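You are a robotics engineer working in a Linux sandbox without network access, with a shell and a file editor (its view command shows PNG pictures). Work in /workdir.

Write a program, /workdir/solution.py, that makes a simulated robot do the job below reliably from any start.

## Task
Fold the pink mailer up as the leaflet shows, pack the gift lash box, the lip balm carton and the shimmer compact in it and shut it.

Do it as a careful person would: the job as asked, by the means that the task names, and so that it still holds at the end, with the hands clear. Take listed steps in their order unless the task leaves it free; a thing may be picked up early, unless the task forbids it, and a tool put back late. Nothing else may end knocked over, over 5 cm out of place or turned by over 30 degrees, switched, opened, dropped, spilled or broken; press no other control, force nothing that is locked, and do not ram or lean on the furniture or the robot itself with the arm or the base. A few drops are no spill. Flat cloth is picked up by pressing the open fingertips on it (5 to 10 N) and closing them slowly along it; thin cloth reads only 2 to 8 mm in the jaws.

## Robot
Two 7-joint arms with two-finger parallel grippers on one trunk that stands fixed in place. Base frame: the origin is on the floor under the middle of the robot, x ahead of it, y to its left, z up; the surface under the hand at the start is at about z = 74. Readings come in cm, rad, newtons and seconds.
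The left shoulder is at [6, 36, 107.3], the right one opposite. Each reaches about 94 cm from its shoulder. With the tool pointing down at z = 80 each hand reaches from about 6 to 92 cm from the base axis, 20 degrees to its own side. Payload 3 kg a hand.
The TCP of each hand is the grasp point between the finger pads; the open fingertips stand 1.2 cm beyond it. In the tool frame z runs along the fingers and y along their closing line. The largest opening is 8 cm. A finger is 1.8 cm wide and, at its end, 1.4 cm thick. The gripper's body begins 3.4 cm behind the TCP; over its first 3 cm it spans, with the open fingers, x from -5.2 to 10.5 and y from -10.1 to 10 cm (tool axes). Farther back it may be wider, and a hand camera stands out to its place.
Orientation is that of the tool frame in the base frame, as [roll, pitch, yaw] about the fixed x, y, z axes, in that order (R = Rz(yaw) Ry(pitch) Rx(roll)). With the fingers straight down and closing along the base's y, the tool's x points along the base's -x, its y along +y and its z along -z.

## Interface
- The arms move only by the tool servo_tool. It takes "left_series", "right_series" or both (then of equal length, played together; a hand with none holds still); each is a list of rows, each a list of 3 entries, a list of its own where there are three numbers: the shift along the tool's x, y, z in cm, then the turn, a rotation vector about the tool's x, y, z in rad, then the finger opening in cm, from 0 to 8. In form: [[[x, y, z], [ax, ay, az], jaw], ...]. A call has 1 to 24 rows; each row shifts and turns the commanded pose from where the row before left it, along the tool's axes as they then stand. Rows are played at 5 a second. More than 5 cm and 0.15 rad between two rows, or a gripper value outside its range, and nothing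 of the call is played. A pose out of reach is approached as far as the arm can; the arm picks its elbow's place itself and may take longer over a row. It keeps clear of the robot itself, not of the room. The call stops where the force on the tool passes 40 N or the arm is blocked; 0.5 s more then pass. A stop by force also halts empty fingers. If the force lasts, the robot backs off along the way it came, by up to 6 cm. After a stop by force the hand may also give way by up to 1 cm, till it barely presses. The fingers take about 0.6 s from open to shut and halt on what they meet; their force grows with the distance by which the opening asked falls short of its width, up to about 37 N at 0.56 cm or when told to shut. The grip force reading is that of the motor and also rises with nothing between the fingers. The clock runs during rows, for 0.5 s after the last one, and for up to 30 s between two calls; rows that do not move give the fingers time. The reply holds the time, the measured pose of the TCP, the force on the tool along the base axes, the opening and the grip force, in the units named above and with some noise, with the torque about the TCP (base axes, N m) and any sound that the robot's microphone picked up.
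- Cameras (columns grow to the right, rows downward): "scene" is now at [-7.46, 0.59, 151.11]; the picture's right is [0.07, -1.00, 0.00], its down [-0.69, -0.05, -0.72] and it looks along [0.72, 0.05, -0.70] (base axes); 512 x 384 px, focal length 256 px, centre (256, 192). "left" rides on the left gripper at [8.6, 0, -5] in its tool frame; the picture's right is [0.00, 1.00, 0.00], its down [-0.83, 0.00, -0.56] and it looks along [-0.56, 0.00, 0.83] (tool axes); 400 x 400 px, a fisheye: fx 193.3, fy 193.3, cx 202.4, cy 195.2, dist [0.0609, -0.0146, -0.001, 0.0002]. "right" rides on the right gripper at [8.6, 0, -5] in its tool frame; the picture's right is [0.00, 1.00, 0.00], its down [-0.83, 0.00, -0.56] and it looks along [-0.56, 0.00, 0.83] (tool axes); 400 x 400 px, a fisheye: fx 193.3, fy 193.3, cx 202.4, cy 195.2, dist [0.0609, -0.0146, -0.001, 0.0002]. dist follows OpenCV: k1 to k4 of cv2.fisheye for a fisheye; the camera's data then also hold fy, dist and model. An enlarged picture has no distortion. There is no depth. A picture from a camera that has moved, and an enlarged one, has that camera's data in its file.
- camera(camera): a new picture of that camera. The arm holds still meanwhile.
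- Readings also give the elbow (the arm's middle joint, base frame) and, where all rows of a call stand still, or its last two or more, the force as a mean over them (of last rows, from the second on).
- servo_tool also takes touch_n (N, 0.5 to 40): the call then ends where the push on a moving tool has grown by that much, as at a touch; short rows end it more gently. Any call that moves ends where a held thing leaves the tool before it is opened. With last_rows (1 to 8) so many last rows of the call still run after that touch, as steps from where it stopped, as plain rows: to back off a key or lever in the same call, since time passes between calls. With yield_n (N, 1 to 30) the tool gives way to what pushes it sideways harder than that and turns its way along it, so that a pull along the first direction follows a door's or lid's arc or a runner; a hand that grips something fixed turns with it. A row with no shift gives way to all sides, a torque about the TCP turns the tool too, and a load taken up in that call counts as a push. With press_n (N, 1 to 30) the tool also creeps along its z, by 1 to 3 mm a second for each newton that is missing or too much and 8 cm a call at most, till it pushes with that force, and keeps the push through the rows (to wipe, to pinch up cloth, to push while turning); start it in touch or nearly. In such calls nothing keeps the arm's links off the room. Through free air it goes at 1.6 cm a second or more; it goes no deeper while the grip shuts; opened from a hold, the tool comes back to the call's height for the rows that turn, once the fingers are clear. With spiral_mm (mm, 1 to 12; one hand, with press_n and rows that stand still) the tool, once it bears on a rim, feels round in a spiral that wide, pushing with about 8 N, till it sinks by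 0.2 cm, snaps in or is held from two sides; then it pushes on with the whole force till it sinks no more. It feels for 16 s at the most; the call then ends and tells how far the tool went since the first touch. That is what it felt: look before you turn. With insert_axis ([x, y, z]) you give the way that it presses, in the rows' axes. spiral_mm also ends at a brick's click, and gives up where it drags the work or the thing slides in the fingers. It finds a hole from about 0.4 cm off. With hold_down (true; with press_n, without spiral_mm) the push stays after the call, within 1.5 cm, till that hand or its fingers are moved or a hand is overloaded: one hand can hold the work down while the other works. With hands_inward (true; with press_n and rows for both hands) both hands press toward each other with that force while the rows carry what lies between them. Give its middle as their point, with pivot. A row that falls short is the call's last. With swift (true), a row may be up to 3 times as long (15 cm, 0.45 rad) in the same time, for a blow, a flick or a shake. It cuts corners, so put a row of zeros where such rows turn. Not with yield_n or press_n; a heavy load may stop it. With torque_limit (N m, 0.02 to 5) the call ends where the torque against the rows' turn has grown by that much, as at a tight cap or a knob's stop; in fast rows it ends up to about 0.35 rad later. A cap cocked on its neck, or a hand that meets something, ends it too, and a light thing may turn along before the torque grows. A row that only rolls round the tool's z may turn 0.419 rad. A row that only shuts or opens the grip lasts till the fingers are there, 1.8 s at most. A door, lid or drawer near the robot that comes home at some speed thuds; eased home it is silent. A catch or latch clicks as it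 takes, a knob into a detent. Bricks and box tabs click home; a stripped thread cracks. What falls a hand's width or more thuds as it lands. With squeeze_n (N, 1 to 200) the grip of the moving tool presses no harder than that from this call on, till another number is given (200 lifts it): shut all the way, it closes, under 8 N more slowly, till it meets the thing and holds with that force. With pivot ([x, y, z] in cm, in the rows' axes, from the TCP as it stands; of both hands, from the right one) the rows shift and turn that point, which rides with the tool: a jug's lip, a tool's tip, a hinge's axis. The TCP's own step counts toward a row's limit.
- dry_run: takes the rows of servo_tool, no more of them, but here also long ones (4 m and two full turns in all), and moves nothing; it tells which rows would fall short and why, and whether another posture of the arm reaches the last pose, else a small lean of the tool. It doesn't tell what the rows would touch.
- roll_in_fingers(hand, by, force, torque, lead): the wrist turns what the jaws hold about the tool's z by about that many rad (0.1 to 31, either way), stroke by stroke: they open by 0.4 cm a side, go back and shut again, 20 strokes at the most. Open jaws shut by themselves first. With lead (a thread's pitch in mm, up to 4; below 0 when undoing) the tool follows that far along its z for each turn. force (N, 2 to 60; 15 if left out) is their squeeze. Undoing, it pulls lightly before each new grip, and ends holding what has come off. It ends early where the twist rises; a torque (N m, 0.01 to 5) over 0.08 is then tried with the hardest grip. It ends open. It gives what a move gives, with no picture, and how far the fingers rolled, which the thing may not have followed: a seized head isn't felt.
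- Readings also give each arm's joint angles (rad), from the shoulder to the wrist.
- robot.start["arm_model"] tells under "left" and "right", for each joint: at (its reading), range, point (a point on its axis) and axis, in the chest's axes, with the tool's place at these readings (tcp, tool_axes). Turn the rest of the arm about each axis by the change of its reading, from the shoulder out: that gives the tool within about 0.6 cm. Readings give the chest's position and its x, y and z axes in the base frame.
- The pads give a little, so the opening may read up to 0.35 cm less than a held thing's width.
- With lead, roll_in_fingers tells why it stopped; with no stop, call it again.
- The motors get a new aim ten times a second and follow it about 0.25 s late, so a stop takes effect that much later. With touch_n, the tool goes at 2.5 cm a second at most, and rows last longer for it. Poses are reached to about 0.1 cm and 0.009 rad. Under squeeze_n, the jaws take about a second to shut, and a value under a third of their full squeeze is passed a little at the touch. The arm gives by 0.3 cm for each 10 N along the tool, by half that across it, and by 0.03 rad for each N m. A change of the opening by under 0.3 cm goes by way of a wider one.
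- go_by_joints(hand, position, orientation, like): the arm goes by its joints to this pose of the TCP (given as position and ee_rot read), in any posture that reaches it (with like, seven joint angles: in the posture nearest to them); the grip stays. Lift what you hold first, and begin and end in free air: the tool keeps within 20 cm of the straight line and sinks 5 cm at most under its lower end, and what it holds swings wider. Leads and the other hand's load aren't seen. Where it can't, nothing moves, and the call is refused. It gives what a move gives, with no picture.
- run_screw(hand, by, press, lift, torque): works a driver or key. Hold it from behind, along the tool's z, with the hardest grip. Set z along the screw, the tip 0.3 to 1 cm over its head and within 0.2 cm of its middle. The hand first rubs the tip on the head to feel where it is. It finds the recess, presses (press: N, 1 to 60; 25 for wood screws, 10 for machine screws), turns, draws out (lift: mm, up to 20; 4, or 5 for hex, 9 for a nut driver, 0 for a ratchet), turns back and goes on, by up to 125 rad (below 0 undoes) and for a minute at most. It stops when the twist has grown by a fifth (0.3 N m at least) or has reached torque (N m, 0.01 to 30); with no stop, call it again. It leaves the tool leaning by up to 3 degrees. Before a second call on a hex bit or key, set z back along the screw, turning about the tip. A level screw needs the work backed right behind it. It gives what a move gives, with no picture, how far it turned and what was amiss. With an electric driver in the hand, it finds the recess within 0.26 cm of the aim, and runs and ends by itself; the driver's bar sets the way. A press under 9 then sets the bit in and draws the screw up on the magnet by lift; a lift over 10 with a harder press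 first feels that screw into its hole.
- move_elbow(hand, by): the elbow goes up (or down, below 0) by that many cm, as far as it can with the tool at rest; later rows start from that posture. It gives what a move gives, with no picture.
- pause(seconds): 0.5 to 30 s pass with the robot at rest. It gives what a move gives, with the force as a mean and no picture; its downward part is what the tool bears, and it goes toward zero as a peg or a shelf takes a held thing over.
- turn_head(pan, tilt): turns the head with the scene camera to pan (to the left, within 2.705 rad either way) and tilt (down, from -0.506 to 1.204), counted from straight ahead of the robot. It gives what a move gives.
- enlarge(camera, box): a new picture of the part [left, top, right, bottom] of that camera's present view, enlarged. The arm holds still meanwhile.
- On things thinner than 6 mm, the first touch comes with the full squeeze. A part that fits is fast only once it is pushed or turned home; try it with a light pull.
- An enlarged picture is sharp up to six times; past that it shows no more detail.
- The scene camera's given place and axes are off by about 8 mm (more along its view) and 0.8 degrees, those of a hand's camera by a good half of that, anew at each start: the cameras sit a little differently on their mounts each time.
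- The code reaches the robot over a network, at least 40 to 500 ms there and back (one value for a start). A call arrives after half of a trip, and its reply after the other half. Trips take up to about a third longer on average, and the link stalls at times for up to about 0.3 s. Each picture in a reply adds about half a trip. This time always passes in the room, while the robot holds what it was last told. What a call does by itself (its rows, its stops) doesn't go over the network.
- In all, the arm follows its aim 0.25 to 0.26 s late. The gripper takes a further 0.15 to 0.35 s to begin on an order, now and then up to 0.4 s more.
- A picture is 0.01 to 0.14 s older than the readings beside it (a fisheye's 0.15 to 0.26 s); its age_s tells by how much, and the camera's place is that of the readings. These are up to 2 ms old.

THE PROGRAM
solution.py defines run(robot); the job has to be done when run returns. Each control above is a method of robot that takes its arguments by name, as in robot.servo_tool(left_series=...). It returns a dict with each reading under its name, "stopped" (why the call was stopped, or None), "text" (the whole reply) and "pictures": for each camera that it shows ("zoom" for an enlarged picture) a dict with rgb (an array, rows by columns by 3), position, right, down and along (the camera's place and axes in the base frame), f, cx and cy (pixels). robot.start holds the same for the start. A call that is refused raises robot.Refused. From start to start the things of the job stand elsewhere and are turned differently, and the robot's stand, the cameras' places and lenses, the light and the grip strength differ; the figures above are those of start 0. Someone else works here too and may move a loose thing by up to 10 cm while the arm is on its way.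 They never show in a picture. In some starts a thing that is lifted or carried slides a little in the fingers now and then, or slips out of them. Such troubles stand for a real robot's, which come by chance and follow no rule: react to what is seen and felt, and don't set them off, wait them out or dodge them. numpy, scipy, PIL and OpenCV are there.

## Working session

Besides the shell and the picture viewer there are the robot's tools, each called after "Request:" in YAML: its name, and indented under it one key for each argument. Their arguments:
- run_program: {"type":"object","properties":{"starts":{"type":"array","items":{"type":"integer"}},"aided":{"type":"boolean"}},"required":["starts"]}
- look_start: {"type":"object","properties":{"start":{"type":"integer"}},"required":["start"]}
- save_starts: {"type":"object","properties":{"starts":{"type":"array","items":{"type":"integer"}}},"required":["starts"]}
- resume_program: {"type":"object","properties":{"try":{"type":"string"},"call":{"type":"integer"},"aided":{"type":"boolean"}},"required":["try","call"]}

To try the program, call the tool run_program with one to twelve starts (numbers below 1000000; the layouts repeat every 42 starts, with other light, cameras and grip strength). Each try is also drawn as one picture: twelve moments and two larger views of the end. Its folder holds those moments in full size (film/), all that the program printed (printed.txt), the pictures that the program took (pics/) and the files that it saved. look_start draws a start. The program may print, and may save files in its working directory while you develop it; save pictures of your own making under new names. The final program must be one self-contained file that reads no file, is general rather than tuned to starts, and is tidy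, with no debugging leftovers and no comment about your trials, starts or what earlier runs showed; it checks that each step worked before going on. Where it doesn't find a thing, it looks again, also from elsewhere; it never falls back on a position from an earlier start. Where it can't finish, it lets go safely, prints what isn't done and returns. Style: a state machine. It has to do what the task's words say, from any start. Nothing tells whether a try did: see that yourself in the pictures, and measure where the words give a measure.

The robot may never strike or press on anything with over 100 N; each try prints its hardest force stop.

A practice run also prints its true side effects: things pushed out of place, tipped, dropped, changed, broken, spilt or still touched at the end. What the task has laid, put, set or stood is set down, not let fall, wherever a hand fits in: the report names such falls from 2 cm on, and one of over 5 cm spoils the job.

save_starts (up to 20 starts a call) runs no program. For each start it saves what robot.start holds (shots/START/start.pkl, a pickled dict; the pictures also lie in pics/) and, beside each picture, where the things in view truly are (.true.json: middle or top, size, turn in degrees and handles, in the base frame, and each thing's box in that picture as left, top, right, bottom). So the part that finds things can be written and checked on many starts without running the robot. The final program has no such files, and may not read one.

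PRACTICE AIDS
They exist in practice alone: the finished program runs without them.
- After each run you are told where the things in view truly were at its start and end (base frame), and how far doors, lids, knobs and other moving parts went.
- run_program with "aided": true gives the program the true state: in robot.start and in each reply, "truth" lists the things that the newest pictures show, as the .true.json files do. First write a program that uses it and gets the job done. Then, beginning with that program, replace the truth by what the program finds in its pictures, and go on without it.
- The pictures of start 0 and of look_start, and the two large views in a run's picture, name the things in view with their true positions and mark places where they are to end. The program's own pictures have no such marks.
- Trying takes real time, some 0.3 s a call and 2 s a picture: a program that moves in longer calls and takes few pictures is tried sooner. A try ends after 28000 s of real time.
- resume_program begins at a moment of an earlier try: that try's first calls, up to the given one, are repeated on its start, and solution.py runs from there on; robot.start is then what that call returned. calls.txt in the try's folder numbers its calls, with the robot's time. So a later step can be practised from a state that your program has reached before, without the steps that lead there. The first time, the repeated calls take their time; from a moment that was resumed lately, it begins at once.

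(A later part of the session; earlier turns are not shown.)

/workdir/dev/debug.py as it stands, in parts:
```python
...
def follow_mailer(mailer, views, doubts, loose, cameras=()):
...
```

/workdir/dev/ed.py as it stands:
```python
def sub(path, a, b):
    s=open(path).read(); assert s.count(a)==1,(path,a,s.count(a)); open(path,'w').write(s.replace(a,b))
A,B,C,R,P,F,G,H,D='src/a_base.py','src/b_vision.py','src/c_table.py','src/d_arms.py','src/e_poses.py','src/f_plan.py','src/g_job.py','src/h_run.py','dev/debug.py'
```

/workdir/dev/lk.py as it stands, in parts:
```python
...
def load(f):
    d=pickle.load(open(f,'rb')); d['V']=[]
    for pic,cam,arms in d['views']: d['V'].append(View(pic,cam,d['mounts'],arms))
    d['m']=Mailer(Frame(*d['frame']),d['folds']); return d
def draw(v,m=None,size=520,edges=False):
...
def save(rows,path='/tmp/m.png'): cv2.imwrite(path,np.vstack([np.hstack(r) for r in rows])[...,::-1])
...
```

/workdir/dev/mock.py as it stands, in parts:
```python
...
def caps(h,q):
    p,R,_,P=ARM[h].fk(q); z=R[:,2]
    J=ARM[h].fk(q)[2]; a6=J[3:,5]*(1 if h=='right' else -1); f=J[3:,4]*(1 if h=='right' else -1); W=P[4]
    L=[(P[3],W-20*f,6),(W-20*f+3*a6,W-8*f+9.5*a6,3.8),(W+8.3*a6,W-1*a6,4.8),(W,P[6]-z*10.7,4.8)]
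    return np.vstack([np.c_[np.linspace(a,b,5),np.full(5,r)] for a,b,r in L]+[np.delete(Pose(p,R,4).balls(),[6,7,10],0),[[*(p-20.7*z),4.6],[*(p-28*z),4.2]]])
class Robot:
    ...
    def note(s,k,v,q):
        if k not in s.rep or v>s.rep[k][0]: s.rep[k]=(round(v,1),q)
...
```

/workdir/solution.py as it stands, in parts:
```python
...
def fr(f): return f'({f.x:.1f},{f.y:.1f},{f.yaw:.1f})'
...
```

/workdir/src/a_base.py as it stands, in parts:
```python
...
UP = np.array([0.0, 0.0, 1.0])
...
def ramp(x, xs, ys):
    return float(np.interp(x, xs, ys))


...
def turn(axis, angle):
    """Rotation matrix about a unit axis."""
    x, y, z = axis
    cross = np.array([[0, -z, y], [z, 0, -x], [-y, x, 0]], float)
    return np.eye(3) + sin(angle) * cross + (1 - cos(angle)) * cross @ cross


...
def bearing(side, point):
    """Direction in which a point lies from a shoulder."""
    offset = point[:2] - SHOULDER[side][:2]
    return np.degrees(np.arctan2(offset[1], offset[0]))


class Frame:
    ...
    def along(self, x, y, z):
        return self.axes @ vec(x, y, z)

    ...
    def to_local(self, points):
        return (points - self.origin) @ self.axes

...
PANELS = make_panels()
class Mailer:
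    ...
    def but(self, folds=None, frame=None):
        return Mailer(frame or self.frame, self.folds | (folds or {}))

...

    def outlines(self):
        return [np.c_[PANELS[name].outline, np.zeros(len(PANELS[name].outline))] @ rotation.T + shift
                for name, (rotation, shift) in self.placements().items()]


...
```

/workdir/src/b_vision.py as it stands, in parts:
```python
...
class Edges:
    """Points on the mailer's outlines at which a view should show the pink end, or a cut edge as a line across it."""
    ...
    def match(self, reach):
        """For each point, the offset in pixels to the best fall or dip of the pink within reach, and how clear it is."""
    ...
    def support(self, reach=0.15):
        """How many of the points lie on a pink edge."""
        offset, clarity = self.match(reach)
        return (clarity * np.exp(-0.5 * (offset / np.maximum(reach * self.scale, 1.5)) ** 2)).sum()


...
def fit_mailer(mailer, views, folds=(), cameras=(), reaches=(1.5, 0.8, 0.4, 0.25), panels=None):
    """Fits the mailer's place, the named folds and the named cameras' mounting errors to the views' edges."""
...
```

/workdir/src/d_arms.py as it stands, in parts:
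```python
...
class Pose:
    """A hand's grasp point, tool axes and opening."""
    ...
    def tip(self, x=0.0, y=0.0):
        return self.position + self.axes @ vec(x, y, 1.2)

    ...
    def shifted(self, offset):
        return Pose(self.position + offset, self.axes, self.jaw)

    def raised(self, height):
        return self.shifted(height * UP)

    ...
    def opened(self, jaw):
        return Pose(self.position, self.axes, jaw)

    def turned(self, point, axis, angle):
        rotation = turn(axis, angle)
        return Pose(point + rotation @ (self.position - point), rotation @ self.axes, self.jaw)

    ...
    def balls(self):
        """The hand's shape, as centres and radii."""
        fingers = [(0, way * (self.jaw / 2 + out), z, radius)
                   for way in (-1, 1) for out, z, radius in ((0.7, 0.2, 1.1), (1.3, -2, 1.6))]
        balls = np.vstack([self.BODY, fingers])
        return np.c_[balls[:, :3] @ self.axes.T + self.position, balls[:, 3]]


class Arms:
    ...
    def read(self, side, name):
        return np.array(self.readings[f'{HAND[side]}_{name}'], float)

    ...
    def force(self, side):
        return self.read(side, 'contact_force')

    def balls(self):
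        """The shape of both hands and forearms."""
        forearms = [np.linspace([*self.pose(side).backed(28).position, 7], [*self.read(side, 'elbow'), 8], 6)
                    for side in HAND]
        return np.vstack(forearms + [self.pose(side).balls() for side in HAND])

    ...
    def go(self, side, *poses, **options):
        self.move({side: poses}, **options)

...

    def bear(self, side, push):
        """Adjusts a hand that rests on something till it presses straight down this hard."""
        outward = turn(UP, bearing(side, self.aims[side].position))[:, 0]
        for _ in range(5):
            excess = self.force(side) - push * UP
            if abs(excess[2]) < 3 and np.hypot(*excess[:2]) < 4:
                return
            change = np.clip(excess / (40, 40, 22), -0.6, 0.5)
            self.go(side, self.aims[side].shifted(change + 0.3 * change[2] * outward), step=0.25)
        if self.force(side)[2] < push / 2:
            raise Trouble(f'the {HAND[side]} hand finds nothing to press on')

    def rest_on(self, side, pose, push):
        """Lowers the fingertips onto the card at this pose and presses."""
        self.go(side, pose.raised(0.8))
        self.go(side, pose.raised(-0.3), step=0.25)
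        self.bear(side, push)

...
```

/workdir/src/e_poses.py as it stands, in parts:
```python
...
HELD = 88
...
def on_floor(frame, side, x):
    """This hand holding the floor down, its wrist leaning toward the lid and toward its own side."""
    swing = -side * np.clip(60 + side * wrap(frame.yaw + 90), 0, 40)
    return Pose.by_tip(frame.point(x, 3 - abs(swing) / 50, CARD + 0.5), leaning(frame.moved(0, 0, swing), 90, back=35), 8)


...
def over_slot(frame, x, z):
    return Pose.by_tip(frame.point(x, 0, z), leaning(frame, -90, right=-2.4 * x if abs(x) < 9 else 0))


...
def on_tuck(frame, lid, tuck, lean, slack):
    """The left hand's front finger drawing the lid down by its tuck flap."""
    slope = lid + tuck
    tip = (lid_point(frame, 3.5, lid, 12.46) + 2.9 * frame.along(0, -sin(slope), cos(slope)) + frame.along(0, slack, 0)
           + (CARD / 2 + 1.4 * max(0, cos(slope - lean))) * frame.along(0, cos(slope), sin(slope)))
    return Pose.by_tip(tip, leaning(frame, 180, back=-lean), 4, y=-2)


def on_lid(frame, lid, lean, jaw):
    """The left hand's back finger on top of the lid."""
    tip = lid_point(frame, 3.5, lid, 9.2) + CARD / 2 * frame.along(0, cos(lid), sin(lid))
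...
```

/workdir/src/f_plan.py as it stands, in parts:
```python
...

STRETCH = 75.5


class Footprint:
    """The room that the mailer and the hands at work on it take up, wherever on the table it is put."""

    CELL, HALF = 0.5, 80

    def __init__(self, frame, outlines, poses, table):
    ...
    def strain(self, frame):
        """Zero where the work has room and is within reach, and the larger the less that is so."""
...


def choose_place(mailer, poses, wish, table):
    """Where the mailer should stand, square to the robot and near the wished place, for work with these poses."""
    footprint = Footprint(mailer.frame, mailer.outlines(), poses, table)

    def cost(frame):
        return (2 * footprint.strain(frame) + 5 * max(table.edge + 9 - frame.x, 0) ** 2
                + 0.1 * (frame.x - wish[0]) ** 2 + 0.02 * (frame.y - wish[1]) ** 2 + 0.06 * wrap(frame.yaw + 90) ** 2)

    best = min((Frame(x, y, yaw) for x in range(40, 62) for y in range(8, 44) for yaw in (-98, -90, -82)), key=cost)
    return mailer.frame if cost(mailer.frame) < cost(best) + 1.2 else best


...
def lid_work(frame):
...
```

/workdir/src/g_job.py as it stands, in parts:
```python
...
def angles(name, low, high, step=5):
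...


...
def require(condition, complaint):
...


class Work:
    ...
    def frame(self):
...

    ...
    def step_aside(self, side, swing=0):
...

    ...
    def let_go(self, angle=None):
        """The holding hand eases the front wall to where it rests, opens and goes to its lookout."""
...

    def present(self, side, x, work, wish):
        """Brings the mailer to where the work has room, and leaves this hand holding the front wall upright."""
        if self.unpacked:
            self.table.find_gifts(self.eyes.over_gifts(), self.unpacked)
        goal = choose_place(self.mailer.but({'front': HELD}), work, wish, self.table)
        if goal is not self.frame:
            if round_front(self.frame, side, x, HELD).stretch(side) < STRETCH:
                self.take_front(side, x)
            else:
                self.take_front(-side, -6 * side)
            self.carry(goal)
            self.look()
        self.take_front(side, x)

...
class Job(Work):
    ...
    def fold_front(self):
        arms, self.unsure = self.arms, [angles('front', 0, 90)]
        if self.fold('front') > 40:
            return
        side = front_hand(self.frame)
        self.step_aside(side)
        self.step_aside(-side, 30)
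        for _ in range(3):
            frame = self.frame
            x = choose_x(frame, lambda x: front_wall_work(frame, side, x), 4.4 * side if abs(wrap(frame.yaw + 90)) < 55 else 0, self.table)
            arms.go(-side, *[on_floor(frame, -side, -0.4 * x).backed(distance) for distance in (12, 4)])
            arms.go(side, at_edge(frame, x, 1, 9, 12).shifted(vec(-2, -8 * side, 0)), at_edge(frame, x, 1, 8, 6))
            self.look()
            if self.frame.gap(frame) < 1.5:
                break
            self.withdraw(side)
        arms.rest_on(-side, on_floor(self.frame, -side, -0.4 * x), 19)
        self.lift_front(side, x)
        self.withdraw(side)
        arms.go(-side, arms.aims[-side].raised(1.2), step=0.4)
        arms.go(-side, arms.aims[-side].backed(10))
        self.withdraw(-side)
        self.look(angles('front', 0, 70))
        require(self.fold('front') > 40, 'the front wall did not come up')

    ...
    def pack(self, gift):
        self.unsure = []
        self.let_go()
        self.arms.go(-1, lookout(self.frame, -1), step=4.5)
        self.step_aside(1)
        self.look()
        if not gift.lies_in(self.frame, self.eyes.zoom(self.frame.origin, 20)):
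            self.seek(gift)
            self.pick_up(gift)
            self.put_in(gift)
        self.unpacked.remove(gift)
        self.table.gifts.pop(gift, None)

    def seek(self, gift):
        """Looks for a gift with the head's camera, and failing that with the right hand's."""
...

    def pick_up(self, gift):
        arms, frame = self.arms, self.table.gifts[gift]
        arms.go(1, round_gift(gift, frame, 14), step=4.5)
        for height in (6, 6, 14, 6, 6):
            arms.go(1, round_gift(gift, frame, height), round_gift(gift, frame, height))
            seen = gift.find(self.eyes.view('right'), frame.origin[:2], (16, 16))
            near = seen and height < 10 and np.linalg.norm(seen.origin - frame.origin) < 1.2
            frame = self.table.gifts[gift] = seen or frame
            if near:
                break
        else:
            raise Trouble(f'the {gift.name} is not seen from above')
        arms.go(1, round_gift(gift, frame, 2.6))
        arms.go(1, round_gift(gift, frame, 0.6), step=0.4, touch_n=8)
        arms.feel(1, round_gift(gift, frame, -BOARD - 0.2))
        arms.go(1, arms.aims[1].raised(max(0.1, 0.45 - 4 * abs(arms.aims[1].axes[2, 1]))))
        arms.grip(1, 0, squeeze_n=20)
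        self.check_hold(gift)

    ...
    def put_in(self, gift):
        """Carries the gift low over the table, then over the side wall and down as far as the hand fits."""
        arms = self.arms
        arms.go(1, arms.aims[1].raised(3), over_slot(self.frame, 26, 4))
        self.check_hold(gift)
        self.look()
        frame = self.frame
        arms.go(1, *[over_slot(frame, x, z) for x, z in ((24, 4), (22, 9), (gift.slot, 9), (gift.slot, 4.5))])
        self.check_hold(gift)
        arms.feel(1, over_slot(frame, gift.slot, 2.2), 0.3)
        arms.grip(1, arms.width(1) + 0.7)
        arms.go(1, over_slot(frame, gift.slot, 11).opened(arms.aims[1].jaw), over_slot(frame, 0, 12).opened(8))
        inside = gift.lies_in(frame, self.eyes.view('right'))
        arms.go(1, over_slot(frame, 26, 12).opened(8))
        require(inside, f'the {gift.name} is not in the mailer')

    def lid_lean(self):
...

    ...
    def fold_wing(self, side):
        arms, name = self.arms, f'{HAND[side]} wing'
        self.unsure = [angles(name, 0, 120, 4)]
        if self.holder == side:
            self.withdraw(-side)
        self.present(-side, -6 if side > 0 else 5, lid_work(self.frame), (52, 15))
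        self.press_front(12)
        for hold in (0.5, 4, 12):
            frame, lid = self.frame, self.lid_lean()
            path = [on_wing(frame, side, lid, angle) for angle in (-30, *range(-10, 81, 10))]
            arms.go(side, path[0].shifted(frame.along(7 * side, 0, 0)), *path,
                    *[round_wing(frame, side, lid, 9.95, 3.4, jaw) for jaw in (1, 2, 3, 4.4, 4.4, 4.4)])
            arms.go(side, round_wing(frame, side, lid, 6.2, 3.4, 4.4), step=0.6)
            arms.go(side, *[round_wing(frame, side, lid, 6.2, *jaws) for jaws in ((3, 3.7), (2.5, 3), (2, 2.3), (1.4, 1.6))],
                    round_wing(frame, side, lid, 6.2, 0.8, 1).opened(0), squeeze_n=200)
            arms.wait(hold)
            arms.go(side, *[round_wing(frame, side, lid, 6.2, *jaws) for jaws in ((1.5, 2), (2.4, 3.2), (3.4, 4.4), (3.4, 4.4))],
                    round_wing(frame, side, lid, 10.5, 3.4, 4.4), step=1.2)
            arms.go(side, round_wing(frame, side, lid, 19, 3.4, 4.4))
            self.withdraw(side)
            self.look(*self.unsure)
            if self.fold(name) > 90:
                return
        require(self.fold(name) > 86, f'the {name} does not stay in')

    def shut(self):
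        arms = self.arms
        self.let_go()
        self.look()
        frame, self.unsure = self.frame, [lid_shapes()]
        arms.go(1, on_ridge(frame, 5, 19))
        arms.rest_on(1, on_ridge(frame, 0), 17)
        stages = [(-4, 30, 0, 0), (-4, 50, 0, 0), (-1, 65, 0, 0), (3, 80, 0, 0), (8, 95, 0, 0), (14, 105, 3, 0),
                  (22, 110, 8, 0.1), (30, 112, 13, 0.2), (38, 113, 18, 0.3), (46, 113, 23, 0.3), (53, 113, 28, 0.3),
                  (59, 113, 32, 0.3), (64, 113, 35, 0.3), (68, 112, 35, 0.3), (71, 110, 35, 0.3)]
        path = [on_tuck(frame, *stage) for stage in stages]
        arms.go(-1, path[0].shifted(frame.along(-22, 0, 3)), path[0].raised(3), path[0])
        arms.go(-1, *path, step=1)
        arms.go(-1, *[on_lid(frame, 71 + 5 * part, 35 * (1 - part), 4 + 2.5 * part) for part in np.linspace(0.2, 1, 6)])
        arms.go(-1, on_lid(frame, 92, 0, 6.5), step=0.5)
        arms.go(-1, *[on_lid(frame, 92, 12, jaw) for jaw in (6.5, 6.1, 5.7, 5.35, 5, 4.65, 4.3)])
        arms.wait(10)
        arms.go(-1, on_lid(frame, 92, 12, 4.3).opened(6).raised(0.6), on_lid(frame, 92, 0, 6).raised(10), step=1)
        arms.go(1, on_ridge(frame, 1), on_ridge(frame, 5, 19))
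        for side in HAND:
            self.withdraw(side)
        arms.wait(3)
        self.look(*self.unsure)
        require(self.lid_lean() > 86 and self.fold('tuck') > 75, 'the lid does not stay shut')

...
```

View /tmp/m.png

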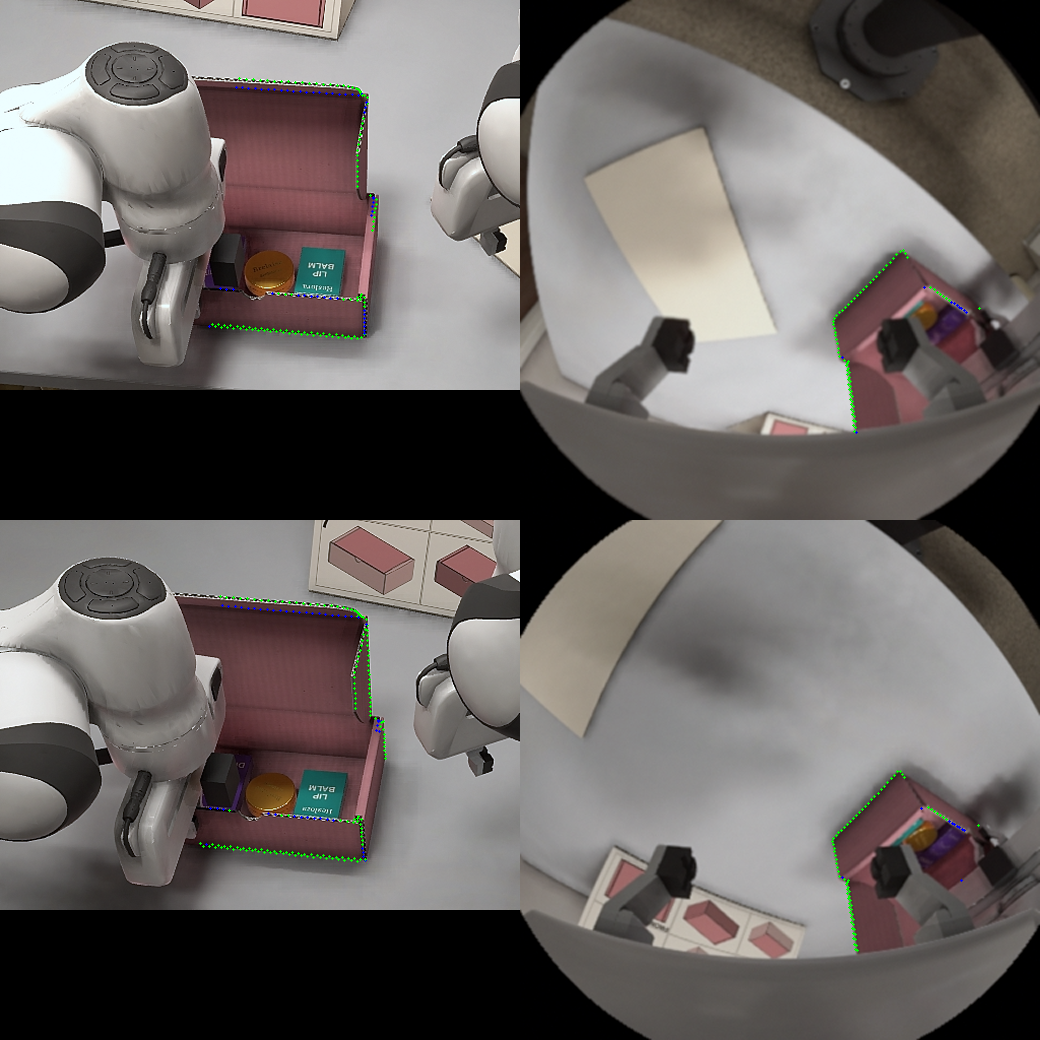

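```bash
cd /workdir; cat > /tmp/t.py <<'EOF'
exec(open('dev/lk.py').read())
rows=[]
for f in ('runs/057_start25/look31.pkl','runs/057_start29/look27.pkl'):
    d=load(f)
    m0=fit_mailer(d['m'],d['V'],reaches=(1.5,.8,.5),panels=[n for n in PANELS if n!='right wing'])
    m=follow_mailer(d['m'],d['V'],d['doubts'],d['loose'],d['cameras'])
    print(fr(m0.frame) if 0 else '', {k:round(v) for k,v in m0.folds.items() if k in('back','lid','tuck')}, {k:round(v) for k,v in m.folds.items() if k in('back','lid','tuck')})
    for a in range(80,125,4):
        print(a,[ [(round(E.support(.35),1),len(E.flat)) for E in [Edges(mm.but({'right wing':a}),v,['right wing']) for v in d['V']]] for mm in (m0,m)])
    rows.append([draw(d['V'][2],m.but({'right wing':a}),520,edges=True) for a in (94,120)])
save(rows)
EOF
python3 /tmp/t.py
```

```text
 {'back': 85, 'lid': 0, 'tuck': 45} {'back': 87, 'lid': -1, 'tuck': 45}
80 [[(np.float64(0.0), 0), (np.float64(10.2), 18), (np.float64(0.0), 0)], [(np.float64(0.0), 0), (np.float64(12.1), 15), (np.float64(0.0), 0)]]
84 [[(np.float64(0.0), 0), (np.float64(10.3), 14), (np.float64(0.0), 0)], [(np.float64(0.0), 0), (np.float64(12.2), 14), (np.float64(0.0), 0)]]
88 [[(np.float64(8.9), 17), (np.float64(10.5), 13), (np.float64(0.0), 0)], [(np.float64(6.6), 17), (np.float64(12.2), 14), (np.float64(0.0), 0)]]
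92 [[(np.float64(13.8), 17), (np.float64(10.6), 13), (np.float64(0.0), 0)], [(np.float64(13.0), 17), (np.float64(12.3), 14), (np.float64(0.0), 0)]]
96 [[(np.float64(10.5), 17), (np.float64(10.6), 13), (np.float64(0.0), 0)], [(np.float64(11.9), 17), (np.float64(12.4), 14), (np.float64(0.0), 0)]]
100 [[(np.float64(2.8), 17), (np.float64(10.8), 13), (np.float64(0.0), 0)], [(np.float64(3.8), 17), (np.float64(12.5), 14), (np.float64(0.0), 0)]]
104 [[(np.float64(1.2), 17), (np.float64(10.9), 13), (np.float64(0.0), 0)], [(np.float64(2.8), 17), (np.float64(12.6), 14), (np.float64(0.0), 0)]]
108 [[(np.float64(0.0), 17), (np.float64(11.1), 13), (np.float64(0.0), 0)], [(np.float64(1.5), 17), (np.float64(12.7), 14), (np.float64(0.0), 0)]]
112 [[(np.float64(0.0), 17), (np.float64(11.3), 13), (np.float64(0.0), 0)], [(np.float64(1.2), 17), (np.float64(12.9), 14), (np.float64(0.0), 0)]]
116 [[(np.float64(0.0), 17), (np.float64(11.3), 13), (np.float64(0.0), 0)], [(np.float64(0.6), 17), (np.float64(12.9), 14), (np.float64(0.0), 0)]]
120 [[(np.float64(18.8), 36), (np.float64(11.4), 13), (np.float64(0.0), 0)], [(np.float64(18.6), 36), (np.float64(13.1), 14), (np.float64(0.0), 0)]]
124 [[(np.float64(18.7), 36), (np.float64(11.5), 13), (np.float64(0.0), 0)], [(np.float64(18.6), 36), (np.float64(13.2), 14), (np.float64(0.0), 0)]]
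 {'back': 85, 'lid': 2, 'tuck': 45} {'back': 87, 'lid': -1, 'tuck': 45}
80 [[(np.float64(0.0), 17), (np.float64(9.7), 14), (np.float64(0.0), 0)], [(np.float64(0.0), 17), (np.float64(12.3), 14), (np.float64(0.0), 0)]]
84 [[(np.float64(1.2), 17), (np.float64(9.8), 14), (np.float64(0.0), 0)], [(np.float64(0.6), 17), (np.float64(12.4), 14), (np.float64(0.0), 0)]]
88 [[(np.float64(3.1), 17), (np.float64(10.0), 14), (np.float64(0.0), 0)], [(np.float64(3.1), 17), (np.float64(12.3), 14), (np.float64(0.0), 0)]]
92 [[(np.float64(11.0), 17), (np.float64(10.1), 14), (np.float64(0.0), 0)], [(np.float64(11.6), 17), (np.float64(12.5), 14), (np.float64(0.0), 0)]]
96 [[(np.float64(14.9), 17), (np.float64(10.4), 14), (np.float64(0.0), 0)], [(np.float64(15.6), 17), (np.float64(12.6), 14), (np.float64(0.0), 0)]]
100 [[(np.float64(10.4), 17), (np.float64(10.4), 14), (np.float64(0.0), 0)], [(np.float64(11.4), 17), (np.float64(12.7), 14), (np.float64(0.0), 0)]]
104 [[(np.float64(3.3), 17), (np.float64(10.8), 14), (np.float64(0.0), 0)], [(np.float64(5.1), 17), (np.float64(12.9), 14), (np.float64(0.0), 0)]]
108 [[(np.float64(3.0), 17), (np.float64(10.9), 14), (np.float64(0.0), 0)], [(np.float64(3.1), 17), (np.float64(13.1), 14), (np.float64(0.0), 0)]]
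112 [[(np.float64(2.2), 17), (np.float64(11.0), 14), (np.float64(0.0), 0)], [(np.float64(2.3), 17), (np.float64(13.2), 14), (np.float64(0.0), 0)]]
116 [[(np.float64(19.9), 36), (np.float64(11.1), 14), (np.float64(0.0), 0)], [(np.float64(20.3), 36), (np.float64(13.3), 14), (np.float64(0.0), 0)]]
120 [[(np.float64(19.3), 36), (np.float64(11.2), 14), (np.float64(0.0), 0)], [(np.float64(19.9), 36), (np.float64(13.3), 14), (np.float64(0.0), 0)]]
124 [[(np.float64(19.2), 36), (np.float64(11.1), 14), (np.float64(0.0), 0)], [(np.float64(19.7), 36), (np.float64(13.4), 14), (np.float64(0.0), 0)]]
```

View /tmp/m.png

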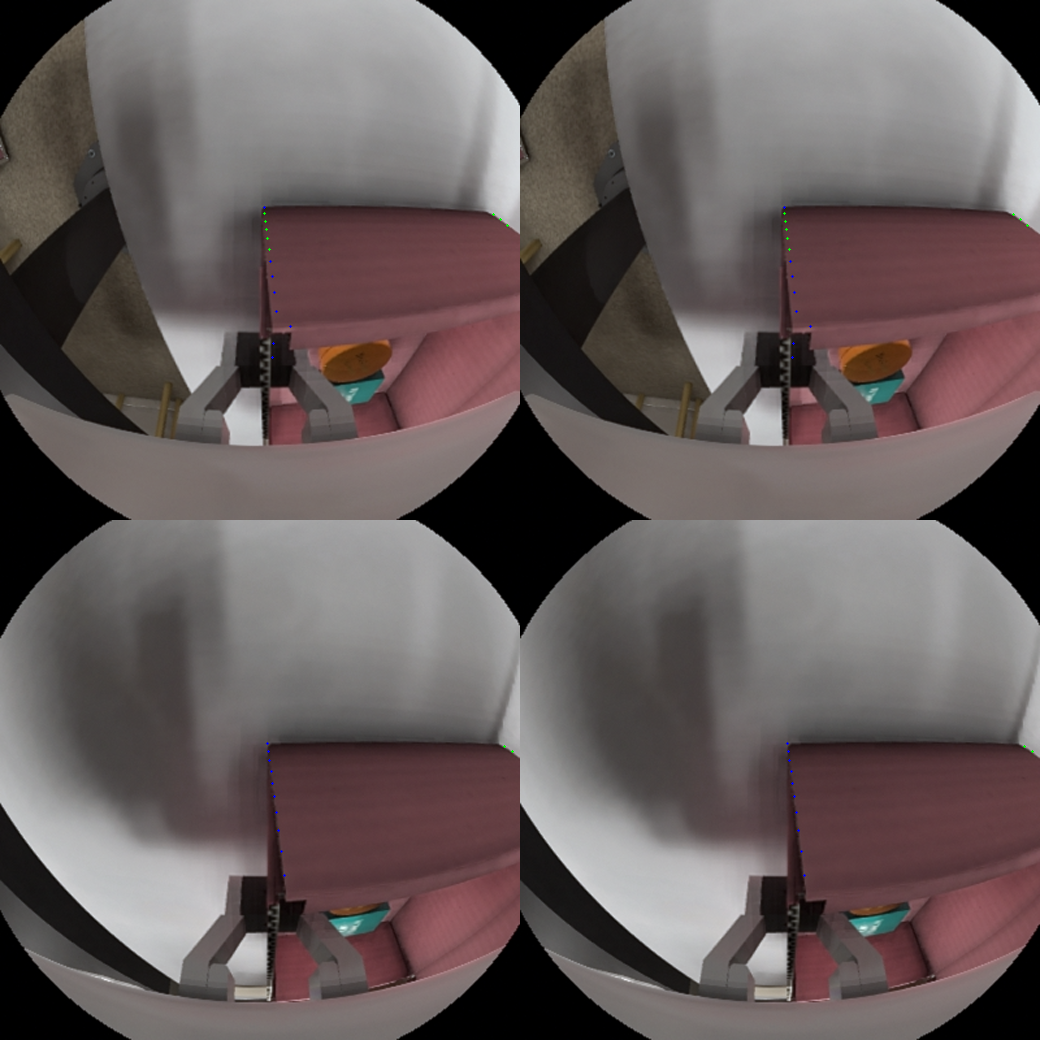

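```bash
cd /workdir; cat dev/ed.py; cat > /tmp/e.py <<'EOF'
exec(open('dev/ed.py').read())
sub(R, '''    def bear(self, side, push):
        """Adjusts a hand that rests on something till it presses straight down this hard."""
        outward = turn(UP, bearing(side, self.aims[side].position))[:, 0]
        for _ in range(5):
            excess = self.force(side) - push * UP
            if abs(excess[2]) < 3 and np.hypot(*excess[:2]) < 4:
                return
            change = np.clip(excess / (40, 40, 22), -0.6, 0.5)
            self.go(side, self.aims[side].shifted(change + 0.3 * change[2] * outward), step=0.25)
''', '''    def bear(self, side, push, pull=0.0, twist=None):
        """Adjusts a hand that rests on something till it presses down this hard, and pulls and twists it as asked."""
        outward = turn(UP, bearing(side, self.aims[side].position))[:, 0]
        for _ in range(6):
            excess = self.force(side) - push * UP + pull
            spin = 0 if twist is None else np.clip(self.read(side, 'ft_torque')[2] + twist, -0.4, 0.4)
            if abs(excess[2]) < 3 and np.hypot(*excess[:2]) < (4 if twist is None else 1.8) and abs(spin) < 0.1:
                return
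            change = np.clip(excess / (40, 40, 22), -0.6, 0.5)
            aim = self.aims[side].shifted(change + 0.3 * change[2] * outward)
            self.go(side, aim.turned(aim.tip(), UP, 2 * spin), step=0.25)
''')
sub(G, '''        arms.rest_on(-side, on_floor(self.frame, -side, -0.4 * x), 19)
''', '''        arms.rest_on(-side, on_floor(self.frame, -side, -0.4 * x), 21)
        arms.bear(-side, 23, self.frame.along(0, -4.5, 0), -0.05 * x)
''')
sub(G, "self.unsure = [angles(name, 0, 120, 4)]", "self.unsure = [angles(name, 0, 108, 4)]")
sub(A, '''    def outlines(self):
''', '''    def standing(self):
        """In its own frame, those of its corners that a hand over the table would strike."""
        corners = self.frame.to_local(np.vstack(self.outlines()))
        return corners[corners[:, 2] > 4] * (1, 1, 0)

    def outlines(self):
''')
sub(F, '''STRETCH = 75.5
''', '''STRETCH = 75.5
HAND_ROOM = 13.5


def crowding(corners, frame, gifts):
    """By how much these corners of the frame are too close to the gifts for a hand to pick them up."""
    return max([HAND_ROOM - np.linalg.norm(corners - frame.to_local(gift.origin), axis=1).min() for gift in gifts] + [0])
''')
sub(F, '''def choose_place(mailer, poses, wish, table):''', '''def choose_place(mailer, poses, wish, table, gifts=()):''')
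sub(F, '''    footprint = Footprint(mailer.frame, mailer.outlines(), poses, table)

    def cost(frame):
        return (2 * footprint.strain(frame) + 5 * max(table.edge + 9 - frame.x, 0) ** 2
''', '''    footprint, corners = Footprint(mailer.frame, mailer.outlines(), poses, table), mailer.standing()

    def cost(frame):
        return (2 * (footprint.strain(frame) + crowding(corners, frame, gifts) ** 2)
                + 5 * max(table.edge + 9 - frame.x, 0) ** 2
''')
sub(G, '''    def present(self, side, x, work, wish):''', '''    def present(self, side, x, work, wish):''')
sub(G, '''        goal = choose_place(self.mailer.but({'front': HELD}), work, wish, self.table)
''', '''        to_pick = self.table.gifts.values() if len(self.latched) == 2 else ()
        goal = choose_place(self.mailer.but({'front': HELD}), work, wish, self.table, to_pick)
''')
sub(G, '''            self.seek(gift)
            self.pick_up(gift)
''', '''            self.seek(gift)
            if self.crowds(gift) > 0.8:
                self.present(1, 5, lid_work(self.frame), (52, 15))
                self.let_go()
                self.step_aside(1)
            self.pick_up(gift)
''')
sub(G, '''    def pick_up(self, gift):
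''', '''    def crowds(self, gift):
        return crowding(self.mailer.standing(), self.frame, [self.table.gifts[gift]])

    def pick_up(self, gift):
''')
sub(G, '''        for height in (6, 6, 14, 6, 6):
''', '''        for height in (6, 6, 14, 6, 6):
            require(self.crowds(gift) < 2.5, f'the {gift.name} lies too close to the mailer')
''')
sub(G, '''        """Carries the gift low over the table, then over the side wall and down as far as the hand fits."""
        arms = self.arms
        arms.go(1, arms.aims[1].raised(3), over_slot(self.frame, 26, 4))
''', '''        """Carries the gift low and wide of the lid, then over the side wall and down as far as the hand fits."""
        arms, lifted = self.arms, self.arms.aims[1].raised(3)
        outward = self.frame.along(max(29 - self.frame.to_local(lifted.position)[0], 0), 0, 0)
        arms.go(1, lifted, lifted.shifted(outward), over_slot(self.frame, 29, 4))
''')
sub(G, "((24, 4), (22, 9), (gift.slot, 9)", "((29, 4), (24, 4), (22, 9), (gift.slot, 9)")
sub(G, "over_slot(frame, 26, 12).opened(8))\n        require(inside", "over_slot(frame, 29, 12).opened(8))\n        require(inside")
EOF
python3 /tmp/e.py; cat build.sh; sed -n 1,200p dev/mock.py | head -120
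```

```text
def sub(path, a, b):
    s=open(path).read(); assert s.count(a)==1,(path,a,s.count(a)); open(path,'w').write(s.replace(a,b))
A,B,C,R,P,F,G,H,D='src/a_base.py','src/b_vision.py','src/c_table.py','src/d_arms.py','src/e_poses.py','src/f_plan.py','src/g_job.py','src/h_run.py','dev/debug.py'
#!/bin/bash
# ./build.sh            -> final program ; ./build.sh debug OVERRIDE MAXFAIL STOP [state.pkl]
cd /workdir; cat src/*.py > solution.py
if [ "$1" = debug ]; then python3 - "${2:-1}" "${3:-1}" "${4:-none}" "$5" >> solution.py <<'E'
import sys,base64
o,m,s,r=sys.argv[1:]
print(open('dev/debug.py').read().replace('@OVERRIDE@',o).replace('@MAXFAIL@',m).replace('@STOP@',repr(s)).replace('@RESUME@',repr(base64.b64encode(open(r,'rb').read())) if r else 'None'))
E
fi
python3 -m py_compile solution.py && wc -l solution.py
"""offline smoke test: kinematics only, vision stubbed"""
import os,sys,glob,json,collections,pickle
K={}; exec(open('dev/lib.py').read(),K); exec('Z=V(0,0,1)\n'+open('dev/kin.py').read(),K); ARM=K['ARM']
for f in sorted(glob.glob('src/*.py')): exec(compile(open(f).read(),f,'exec'))
np.set_printoptions(precision=1,suppress=True,linewidth=200)
def caps(h,q):
    p,R,_,P=ARM[h].fk(q); z=R[:,2]
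    J=ARM[h].fk(q)[2]; a6=J[3:,5]*(1 if h=='right' else -1); f=J[3:,4]*(1 if h=='right' else -1); W=P[4]
    L=[(P[3],W-20*f,6),(W-20*f+3*a6,W-8*f+9.5*a6,3.8),(W+8.3*a6,W-1*a6,4.8),(W,P[6]-z*10.7,4.8)]
    return np.vstack([np.c_[np.linspace(a,b,5),np.full(5,r)] for a,b,r in L]+[np.delete(Pose(p,R,4).balls(),[6,7,10],0),[[*(p-20.7*z),4.6],[*(p-28*z),4.2]]])
class Robot:
    class Refused(Exception): pass
    def __init__(s,st):
        s.q={h:np.array(st[h+'_joint angles']) for h in ARM}; s.cmd={h:ARM[h].fk(s.q[h])[:2] for h in ARM}; s.w={h:8 for h in ARM}; s.t=0; s.F={h:np.zeros(3) for h in ARM}; s.rep=collections.OrderedDict(); s.start=s.r(); s.n=0
    def r(s):
        d={'stopped':None,'text':'','time_s':s.t}
        for h in ARM:
            p,R=s.cmd[h]; d.update({h+'_position':p,h+'_ee_rot':Rotation.from_matrix(R).as_euler('xyz'),h+'_width':s.w[h],h+'_finger_force':0,h+'_contact_force':s.F[h],h+'_joint angles':s.q[h],h+'_elbow':ARM[h].fk(s.q[h])[3][3]})
        return d
    def servo_tool(s,**k):
        f=sys._getframe(1)
        while f.f_code.co_name in ('go','grip','move','play','call','rest_on','bear'): f=f.f_back
        where=f'{f.f_code.co_name}:{f.f_lineno}'; hs=[h for h in ARM if h+'_series' in k]; s.n+=1
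        assert len({len(k[h+'_series']) for h in hs})==1
        for i in range(len(k[hs[0]+'_series'])):
            assert i<24
            for h in hs:
                d,a,j=k[h+'_series'][i]; assert np.linalg.norm(d)<=5 and np.linalg.norm(a)<=.15 and 0<=j<=8,(where,d,a,j)
                p,R=s.cmd[h]; s.cmd[h]=(p+R@d,R@Rotation.from_rotvec(a).as_matrix()); s.w[h]=j if j>0 else (s.job.gw if k.get('squeeze_n')==20 or s.w[h]==s.job.gw else .27)
                s.q[h],e=ARM[h].ik(s.q[h],*s.cmd[h],it=5); q=s.q[h]; l=ARM[h].lim
                m=min((q-l[:,0]).min(),(l[:,1]-q).min())
                if e>.5: s.note(where+h[0]+' err',e,q)
                elif m<.03: s.note(where+h[0]+' lim',-m,q)
            A,B=caps('left',s.q['left']),caps('right',s.q['right']); G=(np.linalg.norm(A[:,None,:3]-B[None,:,:3],axis=2)-A[:,None,3]-B[None,:,3]); g=G[20:,20:].min(); G[20:,20:]=99
            if g<-.5: s.note(where+' handgap',-g,'')
            if G.min()<4: s.note(where+' gap',4-G.min(),f"gap {G.min():.1f} {np.array(np.unravel_index(G.argmin(),G.shape))//5} L{s.q['left']} R{s.q['right']}")
            s.t+=.2
        if os.environ.get('Q') and re.match(os.environ['Q'],where): print(where,*[(h[0],s.q[h]) for h in hs])
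        s.t+=.8; return s.r()
    def note(s,k,v,q):
        if k not in s.rep or v>s.rep[k][0]: s.rep[k]=(round(v,1),q)
    def pause(s,seconds): s.t+=seconds; return s.r()
    def go_by_joints(s,hand,position,orientation,like):
        s.q[hand],e=ARM[hand].ik(like,np.array(position),Rotation.from_euler('xyz',orientation).as_matrix(),it=30); s.t+=3; s.gj=getattr(s,'gj',0)+1; return s.r()
def layout(n):
    T={}
    for c in ['scene','left','right']:
        for t in json.load(open(f'shots/{n}/pics/000_{c}.true.json'))['things']: T[t['name']]=t
    return T
def box(t,sx,sy): return Frame(*t['centre'][:2],t['yaw']).to_base(np.array([(x,y,0) for x in np.arange(-sx/2,sx/2+.1,1) for y in np.arange(-sy/2,sy/2+.1,1)]))
def trial(n):
    syn=n if ',' in n else None; n=2 if syn else int(n); T=layout(n)
    if syn:
        x,y,a=map(float,syn.split(',')); T['pink mailer'].update(centre=[x,y,74],yaw=a)
        for g in GIFTS: T[g.name]['centre'][1]-=20
    0; R=Robot(pickle.load(open(f'shots/{n}/start.pkl','rb'))); j=Job(R); R.job=j; j.gw=-1; m=T['pink mailer']
    j.mailer=Mailer(Frame(*m['centre'][:2],m['yaw'])); t=Table.__new__(Table); j.table=t; t.edge=min(40,np.vstack(j.mailer.outlines())[:,0].min()-1)
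    t.gifts={g:Frame(*T[g.name]['centre'][:2],T[g.name]['yaw']) for g in GIFTS}; t.low=box(T['lip balm carton'],27,15); t.tall=box(dict(centre=[max(80,np.vstack(j.mailer.outlines())[:,0].max()+2)+3,20],yaw=0),6,42)
    t.find_gifts=lambda v,g: g; j.eyes.zoom=lambda *a:None; j.eyes.view=lambda c:c
    Gift.find=lambda s,*a: t.gifts[s]; Gift.lies_in=lambda s,f,v: v=='right'
    j.arms.bear=lambda *a:None; j.arms.force=lambda side: j.frame.along(0,-8,20)
    after={}
    def look(*doubts,cameras=()):
        R.t+=3; w=sys._getframe(1).f_code.co_name
        if w=='look_at_ears': w+=sys._getframe(2).f_code.co_name
        for c in doubts:
            for name in c[0]:
                after[name]=after.get(name,0)+1; k=after[name]
                if name=='front': j.expect({name:52})
                if name=='back' and k>1: j.expect({name:90})
                if 'ear' in name and k>(1 if 'front' in name else 2): j.expect({name:86})
                if 'outer' in name: j.expect(c[0])
                if name=='tuck' and k==2: j.expect({name:45})
                if 'wing' in name: j.expect({name:95})
                if name=='lid': j.expect({name:92,'tuck':90})
    j.look=look; places=[]
    j.arms.move({side:[aside(side)] for side in HAND},step=4.5)
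    def pack(g): j.gw=g.width; j.pack(g); j.gw=-1
    for f in (j.fold_front,j.fold_back,lambda:j.fold_ears(-1),lambda:j.fold_ears(1),lambda:j.fold_side(1),lambda:j.fold_side(-1),*[lambda g=g:pack(g) for g in GIFTS],j.fold_tuck,lambda:j.fold_wing(1),lambda:j.fold_wing(-1),j.shut,j.free_hands):
        if (syn or os.environ.get('FRONT')) and f==j.fold_back: j.square_up(); break
        f(); p=f'({j.frame.x:.0f},{j.frame.y:.0f},{j.frame.yaw:.0f})'
        if p not in places[-1:]: places.append(p)
    if 'QUIET' in globals(): return ''.join(f"{w[0]}{max([v for k,(v,q) in R.rep.items() if w in k]):.0f}" for w in ('err','gap') if any(w in k for k in R.rep)) or 'ok'
    print(syn or n,*places,f't{R.t:.0f} n{R.n} gj{R.gj}')
    for k,(v,q) in sorted(R.rep.items(),key=lambda kv:-kv[1][0])[:int(os.environ.get('N',3))]: print('     ',k,v,q)
def sides(x,y,hs,ws):
    global choose_place
    choose_place=lambda m,*a: m.frame
    R=Robot(pickle.load(open('shots/2/start.pkl','rb'))); j=Job(R); R.job=j; j.gw=-1; j.unpacked=[]; j.arms.bear=lambda *a:None; j.arms.force=lambda side: j.frame.along(0,-8,20)
    j.mailer=Mailer(Frame(x,y,-90),{'front':53,'back':86}); j.look=lambda *a,**k:None; it=iter([0,99,0,99,99,99]); j.look_at_ears=lambda s: next(it)
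    for s in HAND: j.step_aside(s)
    out=f'{x},{y} h{hs} w{ws}:'
    for name,f in (('eL',lambda:j.fold_ears(-1)),('eR',lambda:j.fold_ears(1)),('sR',lambda:j.close_side(1)),('sL',lambda:j.close_side(-1))):
        R.rep.clear(); f(); g=[(v,k) for k,(v,q) in R.rep.items() if ' gap' in k]; e=[(v,k) for k,(v,q) in R.rep.items() if 'err' in k or 'lim' in k]
        out+=f' | {name} '+(f'{4-max(g)[0]:.1f} {max(g)[1][:-4]}' if g else '>4')+(f' {max(e)}' if e else '')
    print(out.replace('np.float64',''),flush=True)
if sys.argv[1]=='sides':
    for a in sys.argv[2:]: v=list(map(int,a.split(','))); sides(v[0],v[1],v[2:4],v[4:6])
elif sys.argv[1]=='grid':
    side=int(sys.argv[2]); front_hand=lambda f:side; Job.square_up=lambda s:None; QUIET=1
    for yaw in ((-135,-120,-105,-92,-75,-45,0,30) if side>0 else (-165,-150,-135,-120,-105,-95)):
        print(side,yaw,*[f'{x},{y}:{trial(f"{x},{y},{yaw}")}' for x in (43,52,62) for y in (3,15,27)],flush=True)
else:
    for n in sys.argv[1:]: trial(n)
```

```bash
cd /workdir; cat > /tmp/e.py <<'EOF'
exec(open('dev/ed.py').read())
s=open(G).read()
a=s.index("        stages = [(-4, 30, 0, 0)"); b=s.index("        arms.go(-1, on_lid(frame, 92, 0, 6.5), step=0.5)")
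s=s[:a]+'''        path = self.lid_path()
        arms.go(-1, path[0].shifted(frame.along(-22, 0, 3)), path[0].raised(3), path[0])
        arms.go(-1, *path, step=1)
'''+s[b:]
open(G,'w').write(s)
sub(G,'''    def shut(self):
''','''    def lid_path(self):
        """From where the lid stands, the left hand's way that curls the tuck flap in and steers it behind the wall."""
        frame, start = self.frame, self.lid_lean()
        if start > 62:
            return [on_lid(frame, 60, 0, 6.5)]
        stages = [(-4, 30, 0), (-4, 50, 0), (-1, 65, 0), (3, 80, 0), (8, 95, 0), (14, 105, 0), (22, 110, 0.1),
                  (30, 112, 0.2), (38, 113, 0.3), (46, 113, 0.3), (53, 113, 0.3), (59, 113, 0.3), (64, 113, 0.3),
                  (68, 112, 0.3), (71, 110, 0.3)]
        stages = [(max(lid, start - 12), tuck, slack) for lid, tuck, slack in stages]
        return ([on_tuck(frame, lid, tuck, ramp(lid, (9, 64), (0, 35)), slack) for lid, tuck, slack in stages]
                + [on_lid(frame, 71 + 5 * part, 35 * (1 - part), 4 + 2.5 * part) for part in np.linspace(0.2, 1, 6)])

    def shut(self):
''')
sub(G,"self.lid_lean() > 86 and","self.lid_lean() > 83 and")
m='dev/mock.py'
sub(m,"            s.t+=.2\n","""            if re.match('withdraw|step_aside|pick_up|put_in|free_hands|seek|pack',where) and not s.job.mailer is None:
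                if getattr(s,'mm',None) is not s.job.mailer:
                    s.mm=s.job.mailer; s.pts=np.vstack([np.linspace(a,b,12) for o in s.mm.outlines() for a,b in itertools.combinations(o,2)])
                for h in hs:
                    B=np.vstack([caps(h,s.q[h])[:20],Pose(*s.cmd[h],s.w[h]).balls()]); G=np.linalg.norm(B[:,None,:3]-s.pts,axis=2).min(1)-B[:,3]
                    if G.min()<1: s.note(where+h[0]+' MAILER',3-G.min(),f'gap {G.min():.1f} ball {G.argmin()} at {s.mm.frame.to_local(s.cmd[h][0])}')
            s.t+=.2
""")
sub(m,"j.arms.bear=lambda *a:None; j.arms.force=lambda side: j.frame.along(0,-8,20)\n    after","j.arms.bear=lambda *a:None; j.arms.force=lambda side: j.frame.along(0,-8,20)\n    after")
EOF
python3 /tmp/e.py; (N=9 python3 dev/mock.py 0 > /tmp/a.txt 2>&1 &  N=9 python3 dev/mock.py 13 > /tmp/b.txt 2>&1; wait); cut -c1-170 /tmp/a.txt /tmp/b.txt; ./build.sh debug 0 2 fold_back
```

```text
0 (69,25,-5) (49,24,-90) (52,15,-90) (52,17,-90) t977 n315 gj22
      roll_in:416 gap 5.5 gap -1.5 [2 3] L[ 0.4  0.4 -0.1  2.5  0.3  0.3 -0. ] R[ 0.7  0.6  0.1  2.  -0.2  0.5 -0.6]
      latch:423 gap 5.5 gap -1.5 [2 3] L[ 0.5  0.4 -0.2  2.5  0.2  0.3  0.1] R[ 0.7  0.6  0.1  2.  -0.2  0.5 -0.6]
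      withdraw:74l MAILER 5.3 gap -2.3 ball 24 at [ 0.7 -5.3 17.4]
      latch:451 gap 4.9 gap -0.9 [2 3] L[ 0.4  0.4 -0.2  2.5  0.3  0.3  0.1] R[ 0.7  0.6  0.1  2.  -0.2  0.5 -0.6]
      latch:442 gap 4.8 gap -0.8 [2 3] L[ 0.4  0.4 -0.2  2.5  0.2  0.3  0.1] R[ 0.7  0.6  0.1  2.  -0.2  0.5 -0.6]
      press:438 gap 4.8 gap -0.8 [2 3] L[ 0.4  0.4 -0.1  2.5  0.3  0.2  0. ] R[ 0.7  0.6  0.1  2.  -0.2  0.5 -0.6]
      latch:447 gap 4.8 gap -0.8 [2 3] L[ 0.5  0.4 -0.2  2.5  0.2  0.3  0.1] R[ 0.7  0.6  0.1  2.  -0.2  0.5 -0.6]
      latch:448 gap 4.8 gap -0.8 [2 3] L[ 0.5  0.4 -0.2  2.5  0.2  0.3  0.1] R[ 0.7  0.6  0.1  2.  -0.2  0.5 -0.6]
      latch:452 gap 4.8 gap -0.8 [2 3] L[ 0.5  0.4 -0.2  2.5  0.3  0.3  0.1] R[ 0.7  0.6  0.1  2.  -0.2  0.5 -0.6]
13 (53,20,20) (46,24,-90) (52,25,-90) (51,34,-90) (52,15,-90) (51,20,-90) t1002 n321 gj22
      withdraw:74l MAILER 5.3 gap -2.3 ball 24 at [ 0.7 -5.3 17.4]
      roll_in:416 gap 5.1 gap -1.1 [2 3] L[ 0.3  0.4 -0.   2.5  0.3  0.3  0. ] R[ 0.7  0.6  0.1  2.  -0.2  0.5 -0.6]
      latch:423 gap 5.1 gap -1.1 [2 3] L[ 0.4  0.4 -0.1  2.5  0.2  0.3  0.1] R[ 0.7  0.6  0.1  2.  -0.2  0.5 -0.6]
      latch:442 gap 4.4 gap -0.4 [2 3] L[ 0.4  0.4 -0.1  2.5  0.2  0.3  0.1] R[ 0.7  0.6  0.1  2.  -0.2  0.5 -0.6]
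      press:438 gap 4.4 gap -0.4 [2 3] L[ 0.4  0.4 -0.1  2.5  0.2  0.3  0.1] R[ 0.7  0.6  0.1  2.  -0.2  0.5 -0.6]
      latch:447 gap 4.4 gap -0.4 [2 3] L[ 0.4  0.4 -0.1  2.5  0.2  0.3  0.1] R[ 0.7  0.6  0.1  2.  -0.2  0.5 -0.6]
      latch:448 gap 4.4 gap -0.4 [2 3] L[ 0.4  0.4 -0.1  2.5  0.2  0.3  0.1] R[ 0.7  0.6  0.1  2.  -0.2  0.5 -0.6]
      latch:451 gap 4.4 gap -0.4 [2 3] L[ 0.4  0.4 -0.1  2.5  0.2  0.2  0.1] R[ 0.7  0.6  0.1  2.  -0.2  0.5 -0.6]
      latch:452 gap 4.4 gap -0.4 [2 3] L[ 0.4  0.4 -0.1  2.5  0.2  0.3  0.1] R[ 0.7  0.6  0.1  2.  -0.2  0.5 -0.6]
1887 solution.py
```

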